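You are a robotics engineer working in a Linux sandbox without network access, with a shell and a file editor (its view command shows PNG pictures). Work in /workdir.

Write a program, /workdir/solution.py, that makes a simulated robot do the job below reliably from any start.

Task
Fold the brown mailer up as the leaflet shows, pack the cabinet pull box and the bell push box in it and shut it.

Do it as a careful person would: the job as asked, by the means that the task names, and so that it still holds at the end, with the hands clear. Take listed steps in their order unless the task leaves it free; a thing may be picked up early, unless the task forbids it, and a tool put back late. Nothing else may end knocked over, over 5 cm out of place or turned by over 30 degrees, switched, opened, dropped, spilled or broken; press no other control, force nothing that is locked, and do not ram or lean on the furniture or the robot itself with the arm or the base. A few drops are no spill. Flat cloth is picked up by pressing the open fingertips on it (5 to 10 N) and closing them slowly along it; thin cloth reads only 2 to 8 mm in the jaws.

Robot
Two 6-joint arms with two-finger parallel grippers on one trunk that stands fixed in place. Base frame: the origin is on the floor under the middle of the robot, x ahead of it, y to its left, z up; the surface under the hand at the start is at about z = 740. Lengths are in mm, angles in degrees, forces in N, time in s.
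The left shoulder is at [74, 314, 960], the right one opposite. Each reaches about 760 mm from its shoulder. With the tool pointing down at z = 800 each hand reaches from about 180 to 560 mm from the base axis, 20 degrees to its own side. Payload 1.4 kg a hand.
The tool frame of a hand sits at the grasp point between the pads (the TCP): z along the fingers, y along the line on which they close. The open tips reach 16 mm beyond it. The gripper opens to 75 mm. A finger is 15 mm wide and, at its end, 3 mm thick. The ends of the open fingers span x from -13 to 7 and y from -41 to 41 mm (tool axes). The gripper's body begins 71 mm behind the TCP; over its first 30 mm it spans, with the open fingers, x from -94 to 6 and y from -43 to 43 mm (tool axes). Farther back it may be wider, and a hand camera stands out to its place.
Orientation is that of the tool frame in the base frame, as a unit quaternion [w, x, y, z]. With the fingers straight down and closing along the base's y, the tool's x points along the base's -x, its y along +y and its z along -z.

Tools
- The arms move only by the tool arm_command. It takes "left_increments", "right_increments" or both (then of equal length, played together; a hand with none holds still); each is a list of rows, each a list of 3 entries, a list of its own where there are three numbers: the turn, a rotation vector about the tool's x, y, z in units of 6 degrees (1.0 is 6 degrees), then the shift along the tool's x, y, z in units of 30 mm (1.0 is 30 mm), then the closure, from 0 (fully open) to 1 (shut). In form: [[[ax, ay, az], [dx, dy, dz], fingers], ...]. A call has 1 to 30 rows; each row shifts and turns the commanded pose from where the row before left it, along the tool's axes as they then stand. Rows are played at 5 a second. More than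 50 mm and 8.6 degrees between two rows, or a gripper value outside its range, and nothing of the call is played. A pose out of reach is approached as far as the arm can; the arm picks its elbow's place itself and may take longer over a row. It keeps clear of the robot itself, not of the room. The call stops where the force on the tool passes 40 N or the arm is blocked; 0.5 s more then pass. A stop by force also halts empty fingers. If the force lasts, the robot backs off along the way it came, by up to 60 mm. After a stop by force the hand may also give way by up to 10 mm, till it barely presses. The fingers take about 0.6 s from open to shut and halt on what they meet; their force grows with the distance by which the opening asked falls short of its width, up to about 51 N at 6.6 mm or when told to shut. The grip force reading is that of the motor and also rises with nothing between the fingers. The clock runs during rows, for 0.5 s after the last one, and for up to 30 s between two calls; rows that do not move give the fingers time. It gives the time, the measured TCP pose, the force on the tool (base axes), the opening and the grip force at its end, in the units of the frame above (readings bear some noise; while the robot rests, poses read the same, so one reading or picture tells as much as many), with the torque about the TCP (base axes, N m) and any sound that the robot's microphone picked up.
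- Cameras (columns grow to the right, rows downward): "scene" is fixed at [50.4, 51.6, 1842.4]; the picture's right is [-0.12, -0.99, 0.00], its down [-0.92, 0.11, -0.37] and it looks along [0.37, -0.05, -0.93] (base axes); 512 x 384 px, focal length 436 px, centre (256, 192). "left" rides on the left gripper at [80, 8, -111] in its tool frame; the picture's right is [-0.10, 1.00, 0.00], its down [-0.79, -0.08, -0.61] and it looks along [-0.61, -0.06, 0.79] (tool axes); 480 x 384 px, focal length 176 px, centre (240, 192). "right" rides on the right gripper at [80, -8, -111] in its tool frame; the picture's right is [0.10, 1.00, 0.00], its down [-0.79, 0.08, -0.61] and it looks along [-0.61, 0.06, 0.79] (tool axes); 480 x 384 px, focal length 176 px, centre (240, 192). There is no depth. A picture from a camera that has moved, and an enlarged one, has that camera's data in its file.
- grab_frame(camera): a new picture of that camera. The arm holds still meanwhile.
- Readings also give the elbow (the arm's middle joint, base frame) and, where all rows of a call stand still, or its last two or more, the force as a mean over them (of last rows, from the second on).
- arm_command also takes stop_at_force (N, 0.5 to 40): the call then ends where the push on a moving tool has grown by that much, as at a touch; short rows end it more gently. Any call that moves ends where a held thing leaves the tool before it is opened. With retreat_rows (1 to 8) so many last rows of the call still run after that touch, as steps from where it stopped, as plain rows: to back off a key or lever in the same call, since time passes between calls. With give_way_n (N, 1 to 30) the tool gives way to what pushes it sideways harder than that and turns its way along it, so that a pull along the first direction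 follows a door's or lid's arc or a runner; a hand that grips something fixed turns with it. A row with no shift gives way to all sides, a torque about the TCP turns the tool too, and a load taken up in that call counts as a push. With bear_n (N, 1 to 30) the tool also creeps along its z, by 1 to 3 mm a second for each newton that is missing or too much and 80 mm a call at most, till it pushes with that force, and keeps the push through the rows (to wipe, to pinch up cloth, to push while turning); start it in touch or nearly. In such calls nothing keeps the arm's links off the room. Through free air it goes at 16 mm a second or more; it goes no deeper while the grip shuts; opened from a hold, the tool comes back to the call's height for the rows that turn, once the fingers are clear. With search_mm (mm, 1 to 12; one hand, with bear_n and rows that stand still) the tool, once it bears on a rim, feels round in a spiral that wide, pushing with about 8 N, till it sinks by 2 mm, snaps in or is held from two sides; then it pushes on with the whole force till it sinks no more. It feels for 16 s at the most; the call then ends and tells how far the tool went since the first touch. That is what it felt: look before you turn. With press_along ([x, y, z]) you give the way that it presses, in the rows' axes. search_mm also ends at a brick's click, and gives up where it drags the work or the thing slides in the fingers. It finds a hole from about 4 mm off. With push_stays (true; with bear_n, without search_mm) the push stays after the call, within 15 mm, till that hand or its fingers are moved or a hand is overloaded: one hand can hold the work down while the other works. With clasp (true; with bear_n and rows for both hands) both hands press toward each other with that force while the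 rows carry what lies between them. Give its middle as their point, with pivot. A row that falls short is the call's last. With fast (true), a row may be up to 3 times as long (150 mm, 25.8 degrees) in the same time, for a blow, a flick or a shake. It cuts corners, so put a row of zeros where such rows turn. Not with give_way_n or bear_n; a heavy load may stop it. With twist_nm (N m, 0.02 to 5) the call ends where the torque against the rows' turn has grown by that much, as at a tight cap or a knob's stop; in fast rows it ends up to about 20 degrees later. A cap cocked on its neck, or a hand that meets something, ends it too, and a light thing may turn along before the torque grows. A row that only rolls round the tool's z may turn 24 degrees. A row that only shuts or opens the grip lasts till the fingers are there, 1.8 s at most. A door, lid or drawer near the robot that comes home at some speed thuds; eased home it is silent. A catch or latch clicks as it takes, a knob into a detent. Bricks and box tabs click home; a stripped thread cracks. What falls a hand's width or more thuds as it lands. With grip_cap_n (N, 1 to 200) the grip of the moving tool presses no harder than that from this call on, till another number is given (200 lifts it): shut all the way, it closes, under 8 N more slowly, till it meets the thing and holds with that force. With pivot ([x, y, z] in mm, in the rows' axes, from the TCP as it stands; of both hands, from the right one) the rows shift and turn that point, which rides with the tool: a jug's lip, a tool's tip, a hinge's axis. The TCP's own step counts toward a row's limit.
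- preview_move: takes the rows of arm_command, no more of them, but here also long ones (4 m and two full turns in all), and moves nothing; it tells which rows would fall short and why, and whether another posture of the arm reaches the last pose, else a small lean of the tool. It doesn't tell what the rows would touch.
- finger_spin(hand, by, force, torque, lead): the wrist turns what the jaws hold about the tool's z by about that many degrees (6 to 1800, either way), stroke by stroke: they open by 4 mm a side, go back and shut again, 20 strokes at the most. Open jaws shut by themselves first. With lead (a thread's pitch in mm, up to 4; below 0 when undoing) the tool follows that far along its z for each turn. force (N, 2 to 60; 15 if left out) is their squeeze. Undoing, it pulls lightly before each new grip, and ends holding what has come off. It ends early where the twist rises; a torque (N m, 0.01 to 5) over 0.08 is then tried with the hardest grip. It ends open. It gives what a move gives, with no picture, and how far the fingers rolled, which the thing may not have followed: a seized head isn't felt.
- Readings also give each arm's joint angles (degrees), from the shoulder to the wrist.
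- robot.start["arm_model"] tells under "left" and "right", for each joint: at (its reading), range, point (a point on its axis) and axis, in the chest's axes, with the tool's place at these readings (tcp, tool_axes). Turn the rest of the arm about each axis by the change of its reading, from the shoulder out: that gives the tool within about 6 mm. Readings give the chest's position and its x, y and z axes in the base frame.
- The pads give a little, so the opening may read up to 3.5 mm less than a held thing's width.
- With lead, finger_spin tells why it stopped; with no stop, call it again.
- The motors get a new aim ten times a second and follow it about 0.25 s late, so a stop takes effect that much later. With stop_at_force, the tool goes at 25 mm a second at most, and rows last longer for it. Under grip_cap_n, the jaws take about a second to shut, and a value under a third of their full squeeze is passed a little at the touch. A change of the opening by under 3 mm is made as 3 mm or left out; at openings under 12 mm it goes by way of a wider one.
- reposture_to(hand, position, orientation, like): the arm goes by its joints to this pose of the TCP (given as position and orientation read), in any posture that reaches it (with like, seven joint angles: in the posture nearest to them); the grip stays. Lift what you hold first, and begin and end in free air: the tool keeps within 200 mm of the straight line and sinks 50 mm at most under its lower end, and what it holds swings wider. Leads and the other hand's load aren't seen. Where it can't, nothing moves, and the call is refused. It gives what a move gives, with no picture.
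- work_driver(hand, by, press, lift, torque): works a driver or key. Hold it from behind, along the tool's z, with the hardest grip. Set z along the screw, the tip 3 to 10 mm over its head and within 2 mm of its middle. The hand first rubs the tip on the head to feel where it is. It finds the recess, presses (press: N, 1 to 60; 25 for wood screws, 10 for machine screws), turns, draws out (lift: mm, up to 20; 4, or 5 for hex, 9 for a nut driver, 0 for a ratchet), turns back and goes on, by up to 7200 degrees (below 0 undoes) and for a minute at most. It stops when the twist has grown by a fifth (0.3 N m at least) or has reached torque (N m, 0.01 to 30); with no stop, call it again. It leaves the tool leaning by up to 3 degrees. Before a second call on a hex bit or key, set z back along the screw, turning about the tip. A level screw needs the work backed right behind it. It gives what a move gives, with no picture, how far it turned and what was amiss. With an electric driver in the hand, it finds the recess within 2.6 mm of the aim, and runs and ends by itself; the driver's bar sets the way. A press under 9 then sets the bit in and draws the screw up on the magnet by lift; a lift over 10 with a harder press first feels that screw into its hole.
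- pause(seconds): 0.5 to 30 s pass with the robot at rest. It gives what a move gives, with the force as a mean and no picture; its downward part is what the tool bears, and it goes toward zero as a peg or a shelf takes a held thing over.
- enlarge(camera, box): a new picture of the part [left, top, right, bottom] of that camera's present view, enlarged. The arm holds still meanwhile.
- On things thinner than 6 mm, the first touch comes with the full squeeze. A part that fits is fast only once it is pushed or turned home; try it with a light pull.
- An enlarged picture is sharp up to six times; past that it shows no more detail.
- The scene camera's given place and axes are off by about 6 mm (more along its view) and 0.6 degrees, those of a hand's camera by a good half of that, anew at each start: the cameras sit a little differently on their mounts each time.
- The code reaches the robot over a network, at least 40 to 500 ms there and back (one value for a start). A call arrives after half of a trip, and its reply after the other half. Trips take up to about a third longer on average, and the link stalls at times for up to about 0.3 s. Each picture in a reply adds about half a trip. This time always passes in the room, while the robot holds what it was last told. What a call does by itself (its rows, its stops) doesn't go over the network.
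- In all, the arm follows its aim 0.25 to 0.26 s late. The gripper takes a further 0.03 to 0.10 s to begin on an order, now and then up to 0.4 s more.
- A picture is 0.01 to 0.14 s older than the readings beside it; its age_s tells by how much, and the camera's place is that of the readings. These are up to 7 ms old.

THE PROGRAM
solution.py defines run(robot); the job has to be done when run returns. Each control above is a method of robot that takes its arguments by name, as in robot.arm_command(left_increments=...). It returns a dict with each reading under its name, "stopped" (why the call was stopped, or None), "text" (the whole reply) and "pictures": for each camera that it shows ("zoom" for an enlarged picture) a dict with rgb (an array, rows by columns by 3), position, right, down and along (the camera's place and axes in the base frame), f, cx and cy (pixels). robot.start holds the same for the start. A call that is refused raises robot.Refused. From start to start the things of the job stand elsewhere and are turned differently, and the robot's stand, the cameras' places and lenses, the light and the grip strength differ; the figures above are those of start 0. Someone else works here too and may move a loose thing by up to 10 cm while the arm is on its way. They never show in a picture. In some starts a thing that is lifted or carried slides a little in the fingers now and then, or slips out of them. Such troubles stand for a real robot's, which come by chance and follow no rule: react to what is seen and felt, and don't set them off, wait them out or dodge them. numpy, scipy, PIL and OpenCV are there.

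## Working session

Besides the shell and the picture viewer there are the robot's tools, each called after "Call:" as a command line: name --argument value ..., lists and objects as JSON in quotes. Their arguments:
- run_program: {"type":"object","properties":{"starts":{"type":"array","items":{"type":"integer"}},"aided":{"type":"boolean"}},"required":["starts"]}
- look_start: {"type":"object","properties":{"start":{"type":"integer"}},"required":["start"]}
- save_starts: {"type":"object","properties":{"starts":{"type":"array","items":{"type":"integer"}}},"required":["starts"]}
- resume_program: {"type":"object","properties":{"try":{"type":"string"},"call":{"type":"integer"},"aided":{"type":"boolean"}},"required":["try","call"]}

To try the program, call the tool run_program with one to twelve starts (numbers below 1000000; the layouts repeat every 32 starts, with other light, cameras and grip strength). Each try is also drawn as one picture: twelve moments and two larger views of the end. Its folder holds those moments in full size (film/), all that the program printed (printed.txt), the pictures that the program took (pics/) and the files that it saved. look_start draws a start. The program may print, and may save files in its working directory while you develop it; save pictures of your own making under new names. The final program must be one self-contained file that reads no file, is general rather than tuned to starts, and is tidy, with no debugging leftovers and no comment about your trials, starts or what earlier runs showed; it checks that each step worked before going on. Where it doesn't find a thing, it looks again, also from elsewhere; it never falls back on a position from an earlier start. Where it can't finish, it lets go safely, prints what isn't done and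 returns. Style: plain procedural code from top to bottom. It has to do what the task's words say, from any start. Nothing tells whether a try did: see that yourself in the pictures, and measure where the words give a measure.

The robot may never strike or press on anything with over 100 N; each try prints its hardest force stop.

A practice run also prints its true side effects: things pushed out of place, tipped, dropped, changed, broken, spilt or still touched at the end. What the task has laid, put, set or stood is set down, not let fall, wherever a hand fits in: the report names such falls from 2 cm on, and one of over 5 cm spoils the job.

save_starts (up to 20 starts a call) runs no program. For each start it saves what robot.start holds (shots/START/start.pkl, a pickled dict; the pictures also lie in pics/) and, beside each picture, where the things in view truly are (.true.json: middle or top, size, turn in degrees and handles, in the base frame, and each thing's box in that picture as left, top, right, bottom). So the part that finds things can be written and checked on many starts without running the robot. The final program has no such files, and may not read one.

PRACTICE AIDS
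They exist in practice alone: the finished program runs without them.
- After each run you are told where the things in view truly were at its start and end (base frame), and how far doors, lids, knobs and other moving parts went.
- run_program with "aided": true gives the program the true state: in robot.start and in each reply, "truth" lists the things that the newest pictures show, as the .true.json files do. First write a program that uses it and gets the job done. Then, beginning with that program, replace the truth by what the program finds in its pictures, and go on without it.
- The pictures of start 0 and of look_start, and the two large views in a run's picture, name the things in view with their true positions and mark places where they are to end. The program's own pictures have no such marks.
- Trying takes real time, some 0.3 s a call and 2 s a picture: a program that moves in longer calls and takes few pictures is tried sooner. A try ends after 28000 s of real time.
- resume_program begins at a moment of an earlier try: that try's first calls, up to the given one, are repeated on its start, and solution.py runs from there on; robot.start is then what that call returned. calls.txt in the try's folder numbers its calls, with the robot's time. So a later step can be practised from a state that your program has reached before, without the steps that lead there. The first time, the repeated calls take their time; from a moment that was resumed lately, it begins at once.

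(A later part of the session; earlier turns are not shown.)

```bash
cd /workdir && cat dev/base.py dev/model.py dev/arm.py
```

```text
import numpy as np
import cv2
from scipy.optimize import least_squares
from scipy.spatial.distance import cdist
from scipy.spatial.transform import Rotation

HANDS = ('left', 'right')
SIDE = {'left': -1, 'right': 1}          # sign of X in the mailer frame
OTHER = {'left': 'right', 'right': 'left'}
UP = np.array([0.0, 0.0, 1.0])
TABLE = 740.0


# ---------------------------------------------------------------- geometry
def unit(v):
    v = np.asarray(v, float)
    return v / np.linalg.norm(v)


def pose(R, p):
    T = np.eye(4)
    T[:3, :3], T[:3, 3] = R, p
    return T


def inv(T):
    return pose(T[:3, :3].T, -T[:3, :3].T @ T[:3, 3])


def rot(axis, degrees):
    x, y, z = unit(axis)
    K = np.array([[0, -z, y], [z, 0, -x], [-y, x, 0]])
    a = np.radians(degrees)
    return np.eye(3) + np.sin(a) * K + (1 - np.cos(a)) * K @ K


def rotvec(R):
    return np.degrees(Rotation.from_matrix(R).as_rotvec())


def twist(d):
    """Pose from a shift (mm) and a rotation vector (degrees)."""
    return pose(Rotation.from_rotvec(np.radians(d[3:])).as_matrix(), d[:3])


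def apply(T, points):
    return np.asarray(points, float) @ T[:3, :3].T + T[:3, 3]


def shifted(T, v):
    return pose(T[:3, :3], T[:3, 3] + v)


def axes(z, x=None, y=None):
    """Orientation with the given z, and x or y as near as can be to the one given."""
    z = unit(z)
    if x is not None:
        y = np.cross(z, x)
    x = unit(np.cross(y, z))
    return np.column_stack([x, np.cross(z, x), z])


def between(A, B, s):
    turn = Rotation.from_rotvec(np.radians(rotvec(A[:3, :3].T @ B[:3, :3])) * s).as_matrix()
    return pose(A[:3, :3] @ turn, A[:3, 3] + s * (B[:3, 3] - A[:3, 3]))


def apart(A, B):
    return np.linalg.norm(B[:3, 3] - A[:3, 3]), np.linalg.norm(rotvec(A[:3, :3].T @ B[:3, :3]))


def table_pose(x, y, yaw, z=TABLE + 1.5):
    return pose(rot(UP, yaw), [x, y, z])


def yaw_of(T):
    return np.degrees(np.arctan2(T[1, 0], T[0, 0]))


def nudged(T, x, y, yaw):
    return pose(rot(UP, yaw) @ T[:3, :3], T[:3, 3] + [x, y, 0])


def grid(*ranges):
    return np.stack(np.meshgrid(*ranges, indexing='ij'), -1).reshape(-1, len(ranges)).astype(float)

# ---------------------------------------------------------------- the mailer's shape
# Mailer frame: origin in the middle of the floor (mid thickness), X along its length,
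# Y toward the lid, Z up.  Outlines are given for the flat blank.
CARD = 3.0
HALF_X, HALF_Y, WALL = 98.2, 61.5, 66.8


def mirrored(points, sx=1, sy=1):
    return [(sx * x, sy * y) for x, y in points]


def make_panels():
    """name -> (parent, point on the hinge, hinge axis, outline); positive angles fold up."""
    ear = [(94.9, 64.2), (148, 64.6), (151.6, 68), (151.6, 110), (126.7, 123.8), (94.9, 125.8)]
    wing = [(87.1, 130.2), (100, 133.5), (113, 141), (129, 158), (144.2, 181.3), (144.2, 220.2), (87.1, 240.5)]
    corner = [(59.1 + 23 * np.cos(a), 284.8 + 23 * np.sin(a)) for a in np.radians([0, 22, 45, 68, 90])]
    notch = [(10.5 * np.cos(a), -127.7 + 10.5 * np.sin(a)) for a in np.radians([180, 135, 90, 45, 0])]
    flap = [(82.1, 247.6)] + corner
    panels = {
        'floor': (None, (0, 0), (1, 0), [(-HALF_X, -HALF_Y), (HALF_X, -HALF_Y), (HALF_X, HALF_Y), (-HALF_X, HALF_Y)]),
        'front': ('floor', (0, -HALF_Y), (-1, 0), [(-94.9, -127.7)] + notch + [(94.9, -127.7), (94.9, -HALF_Y), (-94.9, -HALF_Y)]),
        'back': ('floor', (0, HALF_Y), (1, 0), [(-94.9, HALF_Y), (94.9, HALF_Y), (94.9, 128.3), (-94.9, 128.3)]),
        'lid': ('back', (0, 128.3), (1, 0), [(-87.1, 128.3), (87.1, 128.3), (87.1, 247.6), (-87.1, 247.6)]),
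        'flap': ('lid', (0, 247.6), (1, 0), flap + mirrored(flap, -1)[::-1]),
    }
    for side, s in (('left', -1), ('right', 1)):
        for name, parent, x, outline in (
                ('front ear', 'front', 94.9, mirrored(ear, 1, -1)[::-1]),
                ('back ear', 'back', 94.9, ear),
                ('wing', 'lid', 87.1, wing),
                ('outer', 'floor', HALF_X, [(HALF_X, -62.3), (165.2, -62.3), (165.2, 62.3), (HALF_X, 62.3)]),
                ('top', side + ' outer', 165.2, [(165.2, -59), (172, -58.7), (172, 58.7), (165.2, 59)]),
                ('inner', side + ' top', 172, [(172, -58.7), (235.8, -55.5), (235.8, 55.5), (172, 58.7)])):
            panels[side + ' ' + name] = (parent, (s * x, 0), (0, -s), mirrored(outline, s)[::s])
    return {k: (p, np.array([*at, 0.0]), np.array([*ax, 0.0]), np.array(o, float)) for k, (p, at, ax, o) in panels.items()}


PANELS = make_panels()
HINGES = [k for k in PANELS if k != 'floor']


def panel_frames(angles):
    """Pose of each panel in the mailer frame; it maps flat coordinates to folded ones."""
    frames = {'floor': np.eye(4)}
    for name in HINGES:
        parent, at, axis, _ = PANELS[name]
        R = rot(axis, angles.get(name, 0.0))
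        frames[name] = frames[parent] @ pose(R, at - R @ at)
    return frames


def make_cover():
    """Panel number at each square millimetre of the flat blank, -1 beside it."""
    cover = np.full((640, 640), -1, np.int32)
    for k, panel in enumerate(PANELS.values()):
        cv2.fillPoly(cover, [np.round((panel[3] + 320) * 8).astype(np.int32)], k, shift=3)
    return cover


def make_rim(spacing=5.0):
    """Points along the edges of all panels: panel number, flat place, outward normal."""
    rim = []
    for k, (_, _, _, outline) in enumerate(PANELS.values()):
        for a, b in zip(outline, np.roll(outline, -1, 0)):
            n = int(np.linalg.norm(b - a) / spacing)
            x, y = unit(b - a)
            rim += [[k, *(a + s * (b - a)), 0, y, -x, 0] for s in (np.arange(n) + 0.5) / max(n, 1)]
    rim = np.array(rim)
    return rim[:, 0].astype(int), rim[:, 1:4], rim[:, 4:7]


def carried_by(hinge, panel):
    return panel is not None and (panel == hinge or carried_by(hinge, PANELS[panel][0]))


COVER = make_cover()
RIM_PANEL, RIM_AT, RIM_OUT = make_rim()
CARRIES = np.array([[carried_by(hinge, panel) for hinge in HINGES] for panel in PANELS])


def panel_poses(M, angles):
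    return M @ np.array(list(panel_frames(angles).values()))


def placed(poses, panel, points):
    """Flat points, each on its own panel, where the panels' poses put them."""
    return np.einsum('nij,nj->ni', poses[panel, :3, :3], points) + poses[panel, :3, 3]


def surface(angles, spacing=22):
    """Points spread over the card, in the mailer frame."""
    y, x = np.nonzero(COVER[::spacing, ::spacing] >= 0)
    flat = np.c_[x, y, 0 * x] * spacing - [320, 320, 0]
    return placed(panel_poses(np.eye(4), angles), COVER[y * spacing, x * spacing], flat)


def first_hit(poses, eye, points):
    """The panel that each ray from the eye through a point meets first (-1 for none), and how far along it."""
    R, origin = poses[:, :3, :3], poses[:, :3, 3]
    start = np.einsum('kji,kj->ki', R, eye - origin)[:, None]
    ray = (points - eye) @ R
    far = -start[..., 2] / (ray[..., 2] + 1e-9)
    x, y = (np.clip(start[..., i] + far * ray[..., i] + 320.5, 0, 639).astype(int) for i in (0, 1))
    far[(COVER[y, x] != np.arange(len(poses))[:, None]) | (far < 0)] = np.inf
    nearest = far.min(0)
    return np.where(np.isfinite(nearest), far.argmin(0), -1), nearest


# ---------------------------------------------------------------- arms
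JOINTS = [0, 1, 3, 4, 5, 6]                       # the third listed joint is a dummy
LAG = np.array([0.3, 1.0, 0.8, 0.65, 0.7, 0.6])   # degrees by which friction keeps a joint behind
STIFF = np.radians([80, 80, 80, 10, 10, 10]) * 1000   # N mm per degree
BACKLASH = np.array([0, 0, 0, 0.24, 0.17, 0.15])
MOST_LEAD = 112                                   # mm that a command may lie beyond the fingertip
TIP = np.array([1.5, 0.0, 15.0])                  # end of the shut fingers, tool frame
robot = None
last = {}                                         # newest readings
sounds = []
arms = {}


class Hitch(Exception):
    """A step went amiss; it is tried again after a new look."""


class Unfinished(Exception):
    """A step can't be done."""


def forward(hand, q):
    """Tool pose, joint axes and joint points for the joint angles q."""
    arm = arms[hand]
    T, ax, pt = np.eye(4), [], []
    for a, p, turn in zip(arm['axis'], arm['point'], q - arm['at']):
        ax.append(T[:3, :3] @ a)
        pt.append(T[:3, :3] @ p + T[:3, 3])
        R = rot(a, turn)
        T = T @ pose(R, p - R @ p)
    return T @ arm['tool'], np.array(ax), np.array(pt)


def inverse(hand, T, q, limits=True):
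    """Joint angles near q for the tool pose T, and by how much (mm) they miss it."""
    q = np.array(q, float)
    low, high = arms[hand]['range'].T
    for _ in range(40):
        P, ax, pt = forward(hand, q)
        e = np.r_[T[:3, 3] - P[:3, 3], 2.6 * rotvec(T[:3, :3] @ P[:3, :3].T)]
        if np.linalg.norm(e) < 0.02:
            break
        J = np.vstack([np.cross(ax, P[:3, 3] - pt).T, 149 * ax.T])
        step = np.degrees(np.linalg.solve(J.T @ J + 20 * np.eye(6), J.T @ e))
        q += step * min(1, 25 / np.abs(step).max())
        if limits:
            q = np.clip(q, low, high)
    return q, np.linalg.norm(e)


def read_pose(hand):
    w, x, y, z = last[hand + '_orientation']
    return pose(Rotation.from_quat([x, y, z, w]).as_matrix(), last[hand + '_position'])


def read_joints(hand):
    return inverse(hand, read_pose(hand), np.array(last[hand + '_joint angles'])[JOINTS], False)[0]


def joint_error(hand, q, offset=None):
    """True minus read joint angles: the zero offsets, and the play taken up by the hand's weight."""
    T, ax, pt = forward(hand, q)
    weight = np.cross(T[:3, :3] @ [-35, 0, -90] + T[:3, 3] - pt, [0, 0, -0.007])
    play = BACKLASH * np.tanh((weight * ax).sum(1) / 0.1)
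    return (arms[hand]['offset'] if offset is None else offset) + play


def tool_pose(hand):
    """Where the tool truly is."""
    q = read_joints(hand)
    return forward(hand, q + joint_error(hand, q))[0]


def given_pose(pic):
    R = np.column_stack([pic['right'], pic['down'], pic['along']])
    return pose(Rotation.from_matrix(R).as_matrix(), pic['position'])


def picture(camera, box=None):
    if box is None:
        return robot.grab_frame(camera=camera)['pictures'][camera]
    return robot.enlarge(camera=camera, box=box)['pictures']['zoom']


def connect(the_robot):
    global robot
    robot = the_robot
    last.update(robot.start)
    chest = np.array(last['chest position'])
    for hand in HANDS:
        m = robot.start['arm_model'][hand]
        arms[hand] = {k: np.array(m[k], float)[JOINTS] for k in ('axis', 'point', 'at', 'range')}
        arm = arms[hand]
        arm['axis'] /= np.linalg.norm(arm['axis'], axis=1, keepdims=True)
        arm['point'] += chest
        arm['tool'] = pose(Rotation.from_matrix(np.array(m['tool_axes']).T).as_matrix(), m['tcp'] + chest)
        arm.update(offset=np.zeros(6), mount=np.zeros(6), grip=0.0, trim=np.zeros(6), way=np.zeros(6),
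                   lean=np.zeros(6), push=np.zeros(3), tip=TIP, load=np.zeros((0, 4)))
        arm.update(sent=read_pose(hand), q=read_joints(hand), camera=inv(read_pose(hand)) @ given_pose(last['pictures'][hand]))


def aim(hand):
    """The true pose that the hand was last sent to."""
    q = arms[hand]['q']
    return forward(hand, q + joint_error(hand, q))[0]


def row_to(hand, q):
    """Command that takes the hand to the read joint angles q, leading each joint by its friction."""
    arm = arms[hand]
    T, ax, pt = forward(hand, q)
    levers = np.cross(ax, apply(T, arm['tip']) - pt)
    lean = levers @ arm['push'] / STIFF
    lean /= max(1, np.linalg.norm(np.radians(lean) @ levers) / MOST_LEAD)
    arm['way'] = np.clip(arm['way'] + (q + lean - arm['q'] - arm['lean']) / 0.25, -1, 1)
    arm.update(q=q, lean=lean)
    return forward(hand, q + lean + LAG * arm['way'] + arm['trim'])[0], float(np.clip(arm['grip'], 0, 1))


def send(commands, again=True, **options):
    """Plays (pose, closure) commands as rows; raises Hitch where a hand meets something or loses its load."""
    rows = {hand: [] for hand in commands}
    for step in zip(*commands.values()):
        gaps = np.array([apart(arms[hand]['sent'], T) for hand, (T, _) in zip(commands, step)]).max(0)
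        n = 1 + int(max(gaps[0] / 48, gaps[1] / 8.3))
        for hand, (T, grip) in zip(commands, step):
            for left in range(n, 0, -1):
                D = inv(arms[hand]['sent']) @ between(arms[hand]['sent'], T, 1 / left)
                arms[hand]['sent'] = arms[hand]['sent'] @ D
                rows[hand].append([(rotvec(D[:3, :3]) / 6).tolist(), (D[:3, 3] / 30).tolist(), grip])
            arms[hand]['sent'] = T
    for i in range(0, len(next(iter(rows.values()))), 30):
        reply = robot.arm_command(**{h + '_increments': r[i:i + 30] for h, r in rows.items()}, **options)
        last.update(reply)
        sounds.append(reply.get('heard') or '')
        remarks(reply)
        if reply['stopped']:
            if again and 'left the tool' in reply['stopped'] and not any(len(arms[h]['load']) for h in HANDS):
                for hand in HANDS:
                    stay(hand)
                return send({h: [row_to(h, arms[h]['q'])] * 3 for h in HANDS}, False, **options)
            for hand in HANDS:
                relax(hand)
            raise Hitch(reply['stopped'])
        if 'out of reach' in reply['text']:
            for hand in rows:
                relax(hand)
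            return


def stay(hand):
    """Makes the place where the hand is its commanded one."""
    arms[hand]['sent'] = read_pose(hand)
    try:
        last.update(robot.reposture_to(hand=hand, position=last[hand + '_position'], orientation=last[hand + '_orientation']))
    except robot.Refused as why:
        print('The', hand, 'hand keeps its command:', why)


def relax(hand):
    arms[hand].update(q=read_joints(hand), trim=np.zeros(6), way=np.zeros(6), lean=np.zeros(6), push=np.zeros(3))
    stay(hand)


def move(paths, step=30.0, turn=6.0, grip=None, rest=0, push=None, gap=None, **options):
    """Takes hands along true poses (hand -> pose or list of poses), in rows of at most step mm."""
    paths = {h: [p] if isinstance(p, np.ndarray) else list(p) for h, p in paths.items()}
    rows = {h: [] for h in paths}
    now = {h: aim(h) for h in paths}
    if grip is not None:
        for h in paths:
            arms[h]['grip'] = grip
    for goals in zip(*paths.values()):
        gaps = np.array([apart(now[h], T) for h, T in zip(paths, goals)]).max(0)
        more = {h: (push or {}).get(h, arms[h]['push']) - arms[h]['push'] for h in paths}
        n = max(1, int(np.ceil(max(gaps[0] / step, gaps[1] / turn, max(map(np.linalg.norm, more.values())) / 3))))
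        for h, T in zip(paths, goals):
            for k in range(1, n + 1):
                if gap is not None:
                    arms[h]['grip'] += (1 - gap / 75 - arms[h]['grip']) / (n + 1 - k)
                arms[h]['push'] = arms[h]['push'] + more[h] / n
                error = joint_error(h, arms[h]['q'])
                q, miss = inverse(h, between(now[h], T, k / n), arms[h]['q'] + error)
                dbg(miss > 2 and k == n, '!! out of reach', h, T[:3, 3].round(), round(miss), q.round())
                rows[h].append(row_to(h, q - joint_error(h, q - error)))
            now[h] = T
    for h in paths:
        rows[h] += [row_to(h, arms[h]['q']) for _ in range(rest)]
    send(rows, **options)


def settle(*hands, within=1.0, tries=4, most=1.5):
    """Trims the command till the hands have truly got to where they were sent."""
    for _ in range(tries):
        rows = {}
        for hand in hands:
            arm = arms[hand]
            if apart(aim(hand), tool_pose(hand))[0] > within:
                miss = arm['q'] - read_joints(hand)
                off = np.abs(miss) > 0.12
                back = off & (np.sign(miss) * arm['way'] < 0.9)
                arm['way'] = np.where(off, np.sign(miss), arm['way'])
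                arm['trim'] = np.clip(arm['trim'] + np.where(off & ~back, miss, 0), -most, most)
                rows[hand] = [row_to(hand, arm['q']) for _ in range(2)]
        if not rows:
            break
        send(rows)


def posture(hand, T):
    """Joint angles for the tool pose T from the arm's nominal measures, and the degrees left to the nearest limit."""
    s = SIDE[hand]
    wrist = T[:3, :3] @ [-44.3, 0, -166] + T[:3, 3] - [60, -300 * s, 960]
    yaw = np.degrees(np.arctan2(wrist[1], wrist[0]))
    R = rot(UP, -yaw) @ T[:3, :3]
    pitch = np.degrees(np.arctan2(R[0, 2], R[2, 2]))
    pitch += 360 * (pitch < -60)
    out = np.hypot(*wrist[:2]) - 20 - 74 * np.sin(np.radians(pitch))
    up = wrist[2] - 74 * np.cos(np.radians(pitch))
    span = np.hypot(out, up)
    bend = np.arccos(np.clip((span ** 2 - 264 ** 2 - 252.3 ** 2) / (2 * 264 * 252.3), -1, 1))
    shoulder = np.degrees(np.arctan2(out, up) - np.arctan2(252.3 * np.sin(bend), 264 + 252.3 * np.cos(bend)))
    elbow = np.degrees(bend) + 13.76
    q = np.array([s * yaw, shoulder, elbow, pitch - shoulder - elbow,
                  90 - s * np.degrees(np.arcsin(R[1, 2])), s * np.degrees(np.arctan2(R[1, 0], R[1, 1]))])
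    low, high = arms[hand]['range'].T
    return q, min((q - low).min(), (high - q).min(), (512 - span) / 2)
```

```bash
cd /workdir && sed -n 1,470p dev/job.py
```

```text
# ---------------------------------------------------------------- small moves
def approach(hand, T, grip, check=True):
    """Goes to a pose near the mailer and makes sure that the mailer is still where it was."""
    reach_for(hand, T, grip, 2 * check)
    if check:
        glance(hand)


def pinch(hand, what, thinnest=0.8):
    move({hand: aim(hand)}, grip=1, rest=4, grip_cap_n=200)
    show(hand, 'pinch')
    if not thinnest < last[hand + '_finger_gap'] < 14:
        raise Hitch(f'{what} was missed')


def ease(hand):
    move({hand: aim(hand)}, push={hand: 0 * UP})


def bear_down(hand, force):
    """Presses down with the force, or with a little less if the arm takes that for being blocked."""
    try:
        move({hand: aim(hand)}, push={hand: -force * UP}, rest=2)
    except Hitch:
        move({hand: aim(hand)}, push={hand: -0.75 * force * UP}, rest=2)


def hold(hand, R, x, y):
    """Presses the shut fingers on the mailer's floor."""
    approach(hand, at(hand, R, [x, y, 90]), 1)
    move({hand: at(hand, R, [x, y, 8])}, step=15, rest=1)
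    move({hand: at(hand, R, [x, y, 1])}, step=4)
    bear_down(hand, 20)


def let_go(hand, height=100):
    ease(hand)
    move({hand: shifted(aim(hand), height * UP)}, step=20)


def back_off():
    """Sets down what is carried, lets go and draws both hands back along their fingers."""
    for hand in HANDS:
        for _ in range(3):
            try:
                ease(hand)
                if len(arms[hand]['load']) and last[hand + '_finger_gap'] > 12:
                    drop = apply(aim(hand), TIP)[2] - TABLE - 10
                    move({hand: shifted(aim(hand), -drop * UP)}, step=5, stop_at_force=8)
            except Hitch:
                pass
            try:
                arms[hand]['load'] = np.zeros((0, 4))
                move({hand: aim(hand)}, gap=min(75, last[hand + '_finger_gap'] + 18), rest=2)
                T = aim(hand)
                if T[2, 3] < TABLE + 200 and clearance(hand, [arms[hand]['q']])[0] < 40:
                    move({hand: shifted(T, -55 * T[:3, 2] + 10 * UP)}, step=12)
                break
            except Hitch:
                pass


def see_to(what, done, step, tries=4):
    """Repeats a step, with a new look each time, till it is seen to be done."""
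    for _ in range(tries):
        if done():
            return
        mark(what)
        try:
            step()
            look()
        except Hitch as why:
            print(f'{what}: {why}')
            dbg(True, 'HITCH', why)
            recover()
    if not done():
        raise Unfinished(what)


def recover():
    for _ in range(3):
        try:
            back_off()
            return look()
        except Hitch:
            pass
    raise Unfinished("the arms can't get clear")


# ---------------------------------------------------------------- making room
def room(M):
    """Least distance of the flat blank at M from the things on the table and from the robot."""
    rim = np.c_[apply(M, RIM_AT[::4]), np.zeros(len(RIM_AT[::4]))]
    return min(rim[:, 0].min() - 120, *(gap_to_block(rim, *block).min() for block in things.values()))


def first_clear(places, balls):
    """The first of some poses of the mailer that keeps the balls that go with it off the leaflet, else the clearest."""
    spare = lambda M: min(gap_to_block(balls(M), *things[part]).min() for part in ('foot', 'face'))
    return max((table_pose(*place) for place in places), key=lambda M: min(spare(M), 14))


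def choose_places():
    """Where the mailer is worked on at each stage, within the arms' reach and clear of the leaflet, and where the boxes wait."""
    def right_arm(*poses):
        return lambda M: np.vstack([arm_balls('right', joints_for('right', at('right', R, p, frame=M)), 0) for R, p in poses])
    world['flat'] = first_clear([(410 - k, 110 + 18 * k, -56 + 2 * k) for k in range(5)],
                                lambda M: np.c_[apply(M, RIM_AT), 0 * RIM_PANEL])
    world['left'] = table_pose(430, 10, -90)
    world['right'] = first_clear([(430, 10 + 15 * k, -90 - 5.5 * k) for k in range(4)], right_arm(
        (slant(180, 33), (256, -30, 1)), (slant(160, 45), (161, 106, 46)), (slant(160, 45), (129, 92, 21))))
    world['lid'] = first_clear([(442 - 9 * k, 10 - 4 * k, -92 - k) for k in range(3)], right_arm((slant(180, 20, 0), (170, 70, 135))))
    world['cabinet pull box'] = table_pose(380, world['flat'][1, 3] + 410, 0, TABLE + 10)
    world['bell push box'] = table_pose(340, -430, 0, TABLE + 10)
    dbg(True, 'places', [(*world[k][:2, 3].round().tolist(), round(yaw_of(world[k]))) for k in ('flat', 'right', 'lid')])


def presser(hand, point):
    """Pose of shut fingers standing on a point, leaning back toward their shoulder the farther off it is."""
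    away = point[:2] - [60, -300 * SIDE[hand]]
    dip = max(np.interp(np.linalg.norm(away), [330, 560, 680], [80, 55, 38]), np.interp(point[0], [300, 380], [78, 38]))
    R = slant(np.degrees(np.arctan2(away[1], away[0])), dip, -60 * SIDE[hand])
    return pose(R, point - R @ TIP)


def drag(tracks, force, check):
    """Presses a finger of each hand on the first point of its track and draws it along the track."""
    place = lambda k, up=0: {h: presser(h, track[k] + up * UP) for h, track in tracks.items()}
    for hand in tracks:
        arms[hand]['tip'] = TIP
    swing(place(0, 70), grip=1, rest=2)
    check()
    move(place(0, 6), step=15, rest=1)
    move(place(0), step=4, push={h: -force * UP for h in tracks}, rest=1)
    for k in range(1, 6):
        pull = {h: track[k] - track[k - 1] for h, track in tracks.items()}
        move(place(k), step=10, push={h: 0.55 * force * v / max(np.linalg.norm(v), 5) - force * UP for h, v in pull.items()})
    move({h: aim(h) for h in tracks}, push={h: 0 * UP for h in tracks})
    move({h: shifted(aim(h), 70 * UP) for h in tracks}, step=15)


def drag_blank():
    """Slides and turns the flat blank one stroke toward its place, about its middle and clear of the other things."""
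    middle = twist([0, 55, 0, 0, 0, 0])
    start, goal = world['M'] @ middle, world['flat'] @ middle
    turn = rotvec(goal[:3, :3] @ start[:3, :3].T)[2]
    way_to = lambda end: [between(start, end, s) @ inv(middle) for s in np.linspace(0, 1, 6)]

    def cost(end):
        tight = np.maximum(min(15, room(world['M']), room(world['flat'])) - np.array([room(M) for M in way_to(end)[1:]]), 0).sum()
        left, unturned = apart(end, goal)
        return 6 * tight + left * (0.3 if unturned > 1 else 1) + 3 * unturned + 3 * max(apart(start, end)[0] - 170, 0)
    ends = [pose(rot(UP, np.clip(turn, -most, most)) @ start[:3, :3], goal[:3, 3] + shift)
            for most in (50, 25, 0) for shift in grid((0, -40, 40), (0, 50, -50, -100, -160), [0])]
    way = way_to(min(ends, key=cost))
    spots = np.array([(x, y, 0.5) for x, y in [(0, 0), (0, 95), (0, 185), (0, -95), (60, 190), (-60, 190), (0, 275)]
                      + [(s * x, y) for s in (1, -1) for x, y in ((135, 0), (203, 0), (120, 92), (120, -92), (60, 95), (60, -95))]])
    tracks = np.array([apply(M, spots) for M in way])
    reach = {h: np.linalg.norm(tracks[..., :2] - [60, -300 * SIDE[h]], axis=-1) for h in HANDS}
    strain = {h: np.maximum(np.abs(reach[h] - 400) - 70, 0).max(0) + 2 * np.maximum(310 - tracks[..., 0], 0).max(0) for h in HANDS}
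    across = (tracks[:, :, None, 1] - tracks[:, None, :, 1]).min(0)
    total = strain['left'][:, None] + strain['right'] + 3 * np.maximum(190 - across, 0) - 0.1 * np.minimum(across, 320)
    picks = np.unravel_index(total.argmin(), total.shape)
    dbg(True, 'drag', way[-1][:2, 3].round(), round(yaw_of(way[-1])), spots[picks[0]][:2], spots[picks[1]][:2], round(total.min()))
    drag({h: tracks[:, k] for h, k in zip(HANDS, picks)}, 7, lambda: glance('right'))


def blank_placed():
    shift, turn = apart(world['M'], world['flat'])
    return shift < 18 and turn < 5


# ---------------------------------------------------------------- handling the two boxes
def hand_for(name):
    return 'left' if ITEMS[name][0] == 'teal' else 'right'


def check_item(hand, name):
    """Looks at a box from the hand that is about to take it."""
    before = things[name][0]
    if not fit_item([take(hand)], name, before, 130):
        raise Hitch(f'the {name} is not where it was')
    where()
    shift, turn = apart(before, things[name][0])
    return shift < 25 and min(turn, 180 - turn) < 15


def item_grip(P, way, lean, along=0):
    """Tool pose with the jaws across a box at P, its camera toward one end or the other (way) and leaning from there."""
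    R = rot([0, 1, 0], lean) @ axes([0, 0, -1], x=[1, 0, 0])
    return pose(rot(UP, way) @ P[:3, :3], P[:3, 3]) @ pose(R, [along, 0, -1] - R @ TIP)


def best_grip(hand, name, put, leans):
    """The way and lean that suit both the box's place and the goal, and the degrees that they leave the joints."""
    def margin(way, lean):
        poses = item_grip(things[name][0], way, lean), put(lean)
        return min(posture(hand, shifted(T, up * UP))[1] for T in poses for up in (0, 70))
    way, lean = max([(way, lean) for way in (0, 180) for lean in leans], key=lambda o: min(20, margin(*o)) - abs(o[1]) / 10)
    return way, lean, margin(way, lean)


def pick(hand, name, way, lean):
    """Takes a box in a light grip; gives the tool's pose."""
    half = ITEMS[name][1]
    before = things[name][0]
    reach_for(hand, shifted(item_grip(before, way, lean), 70 * UP), 0)
    if not check_item(hand, name):
        raise Hitch(f'the {name} has been moved')
    T = item_grip(things[name][0], way + 180 * (apart(before, things[name][0])[1] > 90), lean)
    move({hand: shifted(T, 25 * UP)}, step=20, rest=1)
    settle(hand)
    move({hand: T}, step=10, rest=1)
    move({hand: T}, grip=1, rest=6, grip_cap_n=15)
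    check_load(hand, name)
    ends = apply(inv(T) @ things.pop(name)[0], grid(np.linspace(-1, 1, 6) * (half[0] - 10), [-12, 12], [0]))
    arms[hand]['load'] = np.c_[ends, np.full(len(ends), 12)]
    return T


def check_load(hand, name):
    show(hand, 'load')
    if not 15 < last[hand + '_finger_gap'] < 2 * ITEMS[name][1][1] + 6:
        raise Hitch(f'the {name} is not in the fingers')


def release(hand, gap):
    move({hand: aim(hand)}, gap=gap, rest=3)
    arms[hand]['load'] = np.zeros((0, 4))


def refind(name):
    """Looks for a box from above the place where it should be, then everywhere."""
    hand = hand_for(name)
    spot = things[name][0] if name in things else world[name]
    reach_for(hand, presser(hand, spot[:3, 3] + 190 * UP), 0)
    if not fit_item([take(hand)], name, spot, 130):
        find_item(name)
    where()


def park(name):
    """Sets a box aside, out of the blank's way; one beyond reach is first drawn nearer."""
    hand = hand_for(name)
    refind(name)
    put = lambda lean: item_grip(world[name], 180, lean)
    way, lean, margin = best_grip(hand, name, put, (0, -12, 12, 24))
    dbg(True, 'park', name, way, lean, round(margin))
    if margin < 6:
        top = things[name][0][:3, 3] + 10 * UP
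        pull = 130 * unit([*([200, -330 * SIDE[hand]] - top[:2]), 0])
        drag({hand: [top + s * pull for s in np.linspace(0, 1, 6)]}, 6, lambda: None)
        things[name] = (shifted(things[name][0], pull), things[name][1])
    else:
        T = pick(hand, name, way, lean)
        move({hand: [shifted(T, 16 * UP), shifted(put(lean), 16 * UP)]}, step=18)
        move({hand: put(lean)}, step=6, rest=1)
        release(hand, 75)
        move({hand: shifted(put(lean), 80 * UP)}, step=20)
    refind(name)


def parked(name):
    return name in things and np.linalg.norm((things[name][0] - world[name])[:2, 3]) < 45


def in_mailer(name):
    """Where a box lies in the mailer frame, if it lies in the mailer."""
    if name in things:
        spot = (inv(world['M']) @ things[name][0])[:3, 3]
        if (np.abs(spot[:2]) < [75, 50]).all():
            return spot


def look_inside(*names):
    reach_for('right', at('right', slant(130, 70, -100), [7, -41, 114]), 0)
    views = [take('right')]
    for name in names:
        if not fit_item(views, name, shifted(world['M'], 12 * UP), 70):
            find_item(name)
    where()


def pack(name, spot, tilt):
    """Sets a box on the mailer's floor, the hand leaning away from the lid."""
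    hand, half = hand_for(name), ITEMS[name][1]
    refind(name)
    upright = lambda lean: rot([1, 0, 0], tilt) @ rot([0, 1, 0], lean) @ axes([0, 0, -1], x=[1, 0, 0])
    height = 1.5 + half[1] * np.sin(np.radians(tilt)) + 9 * np.cos(np.radians(tilt))
    put = lambda lean: at(hand, upright(lean), [*spot, height])
    way, lean, margin = best_grip(hand, name, put, (0, 10, 20, 30))
    if margin < 3:
        return park(name)
    T = pick(hand, name, way, lean)
    B, back = put(lean), own(hand, [0, -np.tan(np.radians(tilt)), 1])
    move({hand: shifted(T, 90 * UP)}, step=20)
    swing({hand: shifted(B, 60 * back + 30 * UP)})
    check_load(hand, name)
    move({hand: shifted(B, 30 * UP)}, step=15, rest=1)
    settle(hand)
    move({hand: B}, step=5, push={hand: -2 * UP}, rest=1)
    show(hand, 'down')
    release(hand, 2 * half[1] + 7)
    move({hand: shifted(B, 90 * back)}, step=12, push={hand: 0 * UP})
    swing({hand: rest_pose(hand)}, grip=0)
    look_inside(name, *(other for other in ITEMS if in_mailer(other) is not None))


def slide_bell_box(end):
    """Slides the bell push box to Y = end: forward with a finger behind it, backward with one on its top."""
    hand, (x, start, _) = 'right', in_mailer('bell push box')
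    forward_ = end < start
    R = rot([1, 0, 0], 28 if forward_ else 15) @ rot([0, 1, 0], 15 if forward_ else 20) @ axes([0, 0, -1], x=[1, 0, 0])
    a, b, z = (min(start + 38, 48), end + 30, 12) if forward_ else (start + 4, end + 9, 21)
    approach(hand, at(hand, R, [x, a - 25, 90]), 1)
    move({hand: at(hand, R, [x, a, 30])}, step=15, rest=1)
    settle(hand)
    move({hand: at(hand, R, [x, a, z])}, step=4, push={hand: -4 * UP * (not forward_)}, rest=1)
    move({hand: at(hand, R, [x, b, z])}, step=4, push={hand: own(hand, [0, 2, -4]) * (not forward_)}, rest=2)
    if forward_:
        settle(hand)
    show(hand, 'slid')
    ease(hand)
    move({hand: [at(hand, R, [x, b + 5 * forward_, z + 5]), at(hand, R, [x, b - 28, 100])]}, step=15)
    look_inside('bell push box')


# ---------------------------------------------------------------- front and back wall
def crease_torque(angle, length=190):
    """N mm that a crease takes while it is being bent to that angle."""
    return (13 * min(1, angle / 15) + 0.36 * angle) * 4.0 * length / 190


def prise(hand, panel, hinge, out, length, camera, lean, top=45):
    """Bends a flat panel up a little: one finger bears behind its crease, the other lifts its edge."""
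    out, hinge = np.array([*out, 0.0]), np.array([*hinge, 1.5])
    gap = min(75, length + 11)
    camera = np.array([*camera, 0.0])
    flat = rot(np.cross(UP, camera), lean) @ axes([0, 0, -1], x=camera)
    heel = np.array([7, -np.sign(flat[:, 1] @ out) * gap / 2, 15])
    place = lambda a, up=0: at(hand, rot(np.cross(out, UP), a) @ flat, hinge + (length + 5 - gap) * out + up * UP, heel)
    bear = lambda share: heel * [1, share * SIDE[hand], 1]
    approach(hand, place(-4, 60), 1 - gap / 75)
    move({hand: place(-4, 5)}, step=15, rest=2)
    settle(hand)
    arms[hand]['tip'] = bear(0)
    move({hand: place(-4, -1)}, step=3)
    move({hand: place(-4, -2)}, push={hand: -8 * UP}, rest=1)
    show(hand, 'touch')
    arms[hand]['tip'] = bear(0.4)
    move({hand: place(-4, -3)}, push={hand: -18 * UP}, rest=1)
    move({hand: aim(hand)}, grip=1, rest=6, grip_cap_n=12)
    show(hand, 'edge')
    arms[hand]['tip'] = bear(1)
    if last[hand + '_finger_gap'] < length - 14:
        raise Hitch(f'the edge of the {panel} was missed')
    move({hand: place(top, -2)}, turn=3, rest=1)
    folds[panel] = 18
    show(hand, 'prised')
    move({hand: aim(hand)}, grip=0, rest=2)
    ease(hand)
    move({hand: place(top / 2, 60)}, step=15)


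def slide_under(hand, R, start, end):
    """Sets the shut fingers down beside a bent panel and slides them under its edge."""
    approach(hand, at(hand, R, [*start, 32]), 1, check=False)
    move({hand: at(hand, R, [*start, 8])}, step=15, rest=1)
    settle(hand)
    move({hand: [at(hand, R, [*start, 4]), at(hand, R, [*end, 4])]}, step=6, rest=1)
    show(hand, 'under')
    if apart(aim(hand), tool_pose(hand))[0] > 6:
        move({hand: at(hand, R, [*end, 7])}, rest=2)
        show(hand, 'under again')
        if apart(aim(hand), tool_pose(hand))[0] > 9:
            raise Hitch("the finger won't slide under")


def raise_front():
    """Pushes the front wall over till it nearly lies on the floor, so that it springs back upright."""
    if folds['front'] < 9:
        return prise('left', 'front', (30, -HALF_Y), (0, -1), 66.2, (1, 0), 20)

    def spot(a, off=5):
        r, x, heading, dip = (np.interp(a, [25, 45, 65, 90, 115, 140], v) for v in (
            [55, 53, 47, 41, 42, 46], [62, 58, 54, 50, 50, 50], [113, 113, 124, 138, 138, 138], [33, 33, 40, 52, 55, 57]))
        c, s = np.cos(np.radians(a)), np.sin(np.radians(a))
        T = at('right', slant(heading, dip), [x, -(HALF_Y + r * c + off * s), max(1.5, r * s - off * c)])
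        return T, own('right', [0, s, c]) * crease_torque(a) / r
    hold('left', slant(180, 58), 10, 25)
    if folds['front'] < 35:
        slide_under('right', slant(113, 33), (65, -146), (65, -117))
    else:
        approach('right', spot(folds['front'] - 10, 45)[0], 1, check=False)
    for a in (25, 45, 65, 90, 115, 140):
        if a > folds['front']:
            move({'right': spot(a)[0]}, step=8, turn=4, push={'right': spot(a)[1]})
            show('right', a)
    move({'right': at('right', slant(138, 59), [50, -14, 17])}, step=6, push={'right': -15 * UP}, rest=40)
    show('right', 'pressed')
    move({'right': at('right', slant(138, 56), [50, -45, 46])}, step=10, push={'right': 0 * UP})
    move({'right': [at('right', slant(138, 55), p) for p in ([50, -85, 46], [60, -110, 90])]}, step=15)
    let_go('left')
    folds.update({'front': 88, 'left front ear': -25, 'right front ear': -25})


def wing_grip(a, bend=None, depth=114):
    """The left hand's hold on the lid's wing while the back wall stands at angle a."""
    if bend is None:
        bend = np.interp(a, [0, 30, 60, 90, 115, 145], [30, 25, 15, -5, -22, -36])
    F = panel_frames({'back': a, 'right wing': bend})['right wing']
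    heading = np.interp(world['flat'][1, 3], [110, 182], [191, 195])
    return at('left', F[:3, :3] @ slant(heading, 0), apply(F, [depth, 192, 0]))


def raise_back():
    """Takes the lid by its wing and swings it with the back wall far over the floor, so that they stay up."""
    start = folds['back'] * (folds['back'] > 12)
    if not start and folds['left wing'] < 6:
        return prise('left', 'left wing', (87.1, 190), (1, 0), 57.1, (0, -1), 34)
    hold('right', slant(146, 50, 60), 52, -8)
    grip = wing_grip(start, folds['left wing'] if start else None)
    before = shifted(grip, own('left', [42, 0, 0]))
    approach('left', shifted(before, 60 * UP), 0.62, check=False)
    move({'left': shifted(before, 6 * UP)}, step=15, rest=1)
    settle('left')
    move({'left': [before, grip]}, step=6, rest=1)
    pinch('left', "the lid's wing")
    for a in range(17, 90, 14):
        if a - 7 > start:
            normal = own('left', [0, -np.sin(np.radians(a)), np.cos(np.radians(a))])
            move({'left': [wing_grip(a - 7), wing_grip(a)]}, step=14, turn=4, push={'left': normal * crease_torque(a) / 80})
    show('left', 'upright')
    move({'left': aim('left')}, push={'left': -6 * UP})
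    folds['back'] = 90
    let_go('right', 30)
    move({'right': at('right', slant(146, 50, 60), [135, -35, 90])}, step=20)
    swing({'right': rest_pose('right')})
    move({'left': [wing_grip(a) for a in np.arange(95.5, 149, 6.5)]}, step=10, turn=4, rest=10)
    show('left', 'over')
    move({'left': [wing_grip(a) for a in (135, 120, 105, 90, 78)]}, step=14, turn=4, push={'left': -2 * UP})
    ease('left')
    move({'left': aim('left')}, grip=0.3, rest=2)
    move({'left': wing_grip(78, None, 175)}, step=15)
    folds.update({'back': 70, 'left wing': 0})


def front_grip(hand, lift=0, frame=None):
    F = panel_frames({'front': folds['front']})['front']
    return at(hand, F[:3, :3] @ axes([-0.4, 1, 0], x=[1, 0, 0]), apply(F, [55, -HALF_Y - 42 - lift, 0]), frame=frame)


def front_margin(hand, goal):
    """Degrees that the joints have to spare when the hand brings the mailer to the goal."""
    return min(posture(hand, front_grip(hand, lift, M))[1] for M in (world['M'], goal) for lift in (0, 70))


def take_front(hand, goal):
    """Pinches the front wall and slides the mailer by it to the goal."""
    if front_margin(hand, goal) < min(6, front_margin(OTHER[hand], goal) - 3):
        take_front(OTHER[hand], goal)
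        leave_front(OTHER[hand])
        look()
    approach(hand, front_grip(hand, 70), 0.45)
    move({hand: front_grip(hand)}, step=15, rest=1)
    settle(hand)
    pinch(hand, 'the front wall')
    start, way = world['M'], []
```

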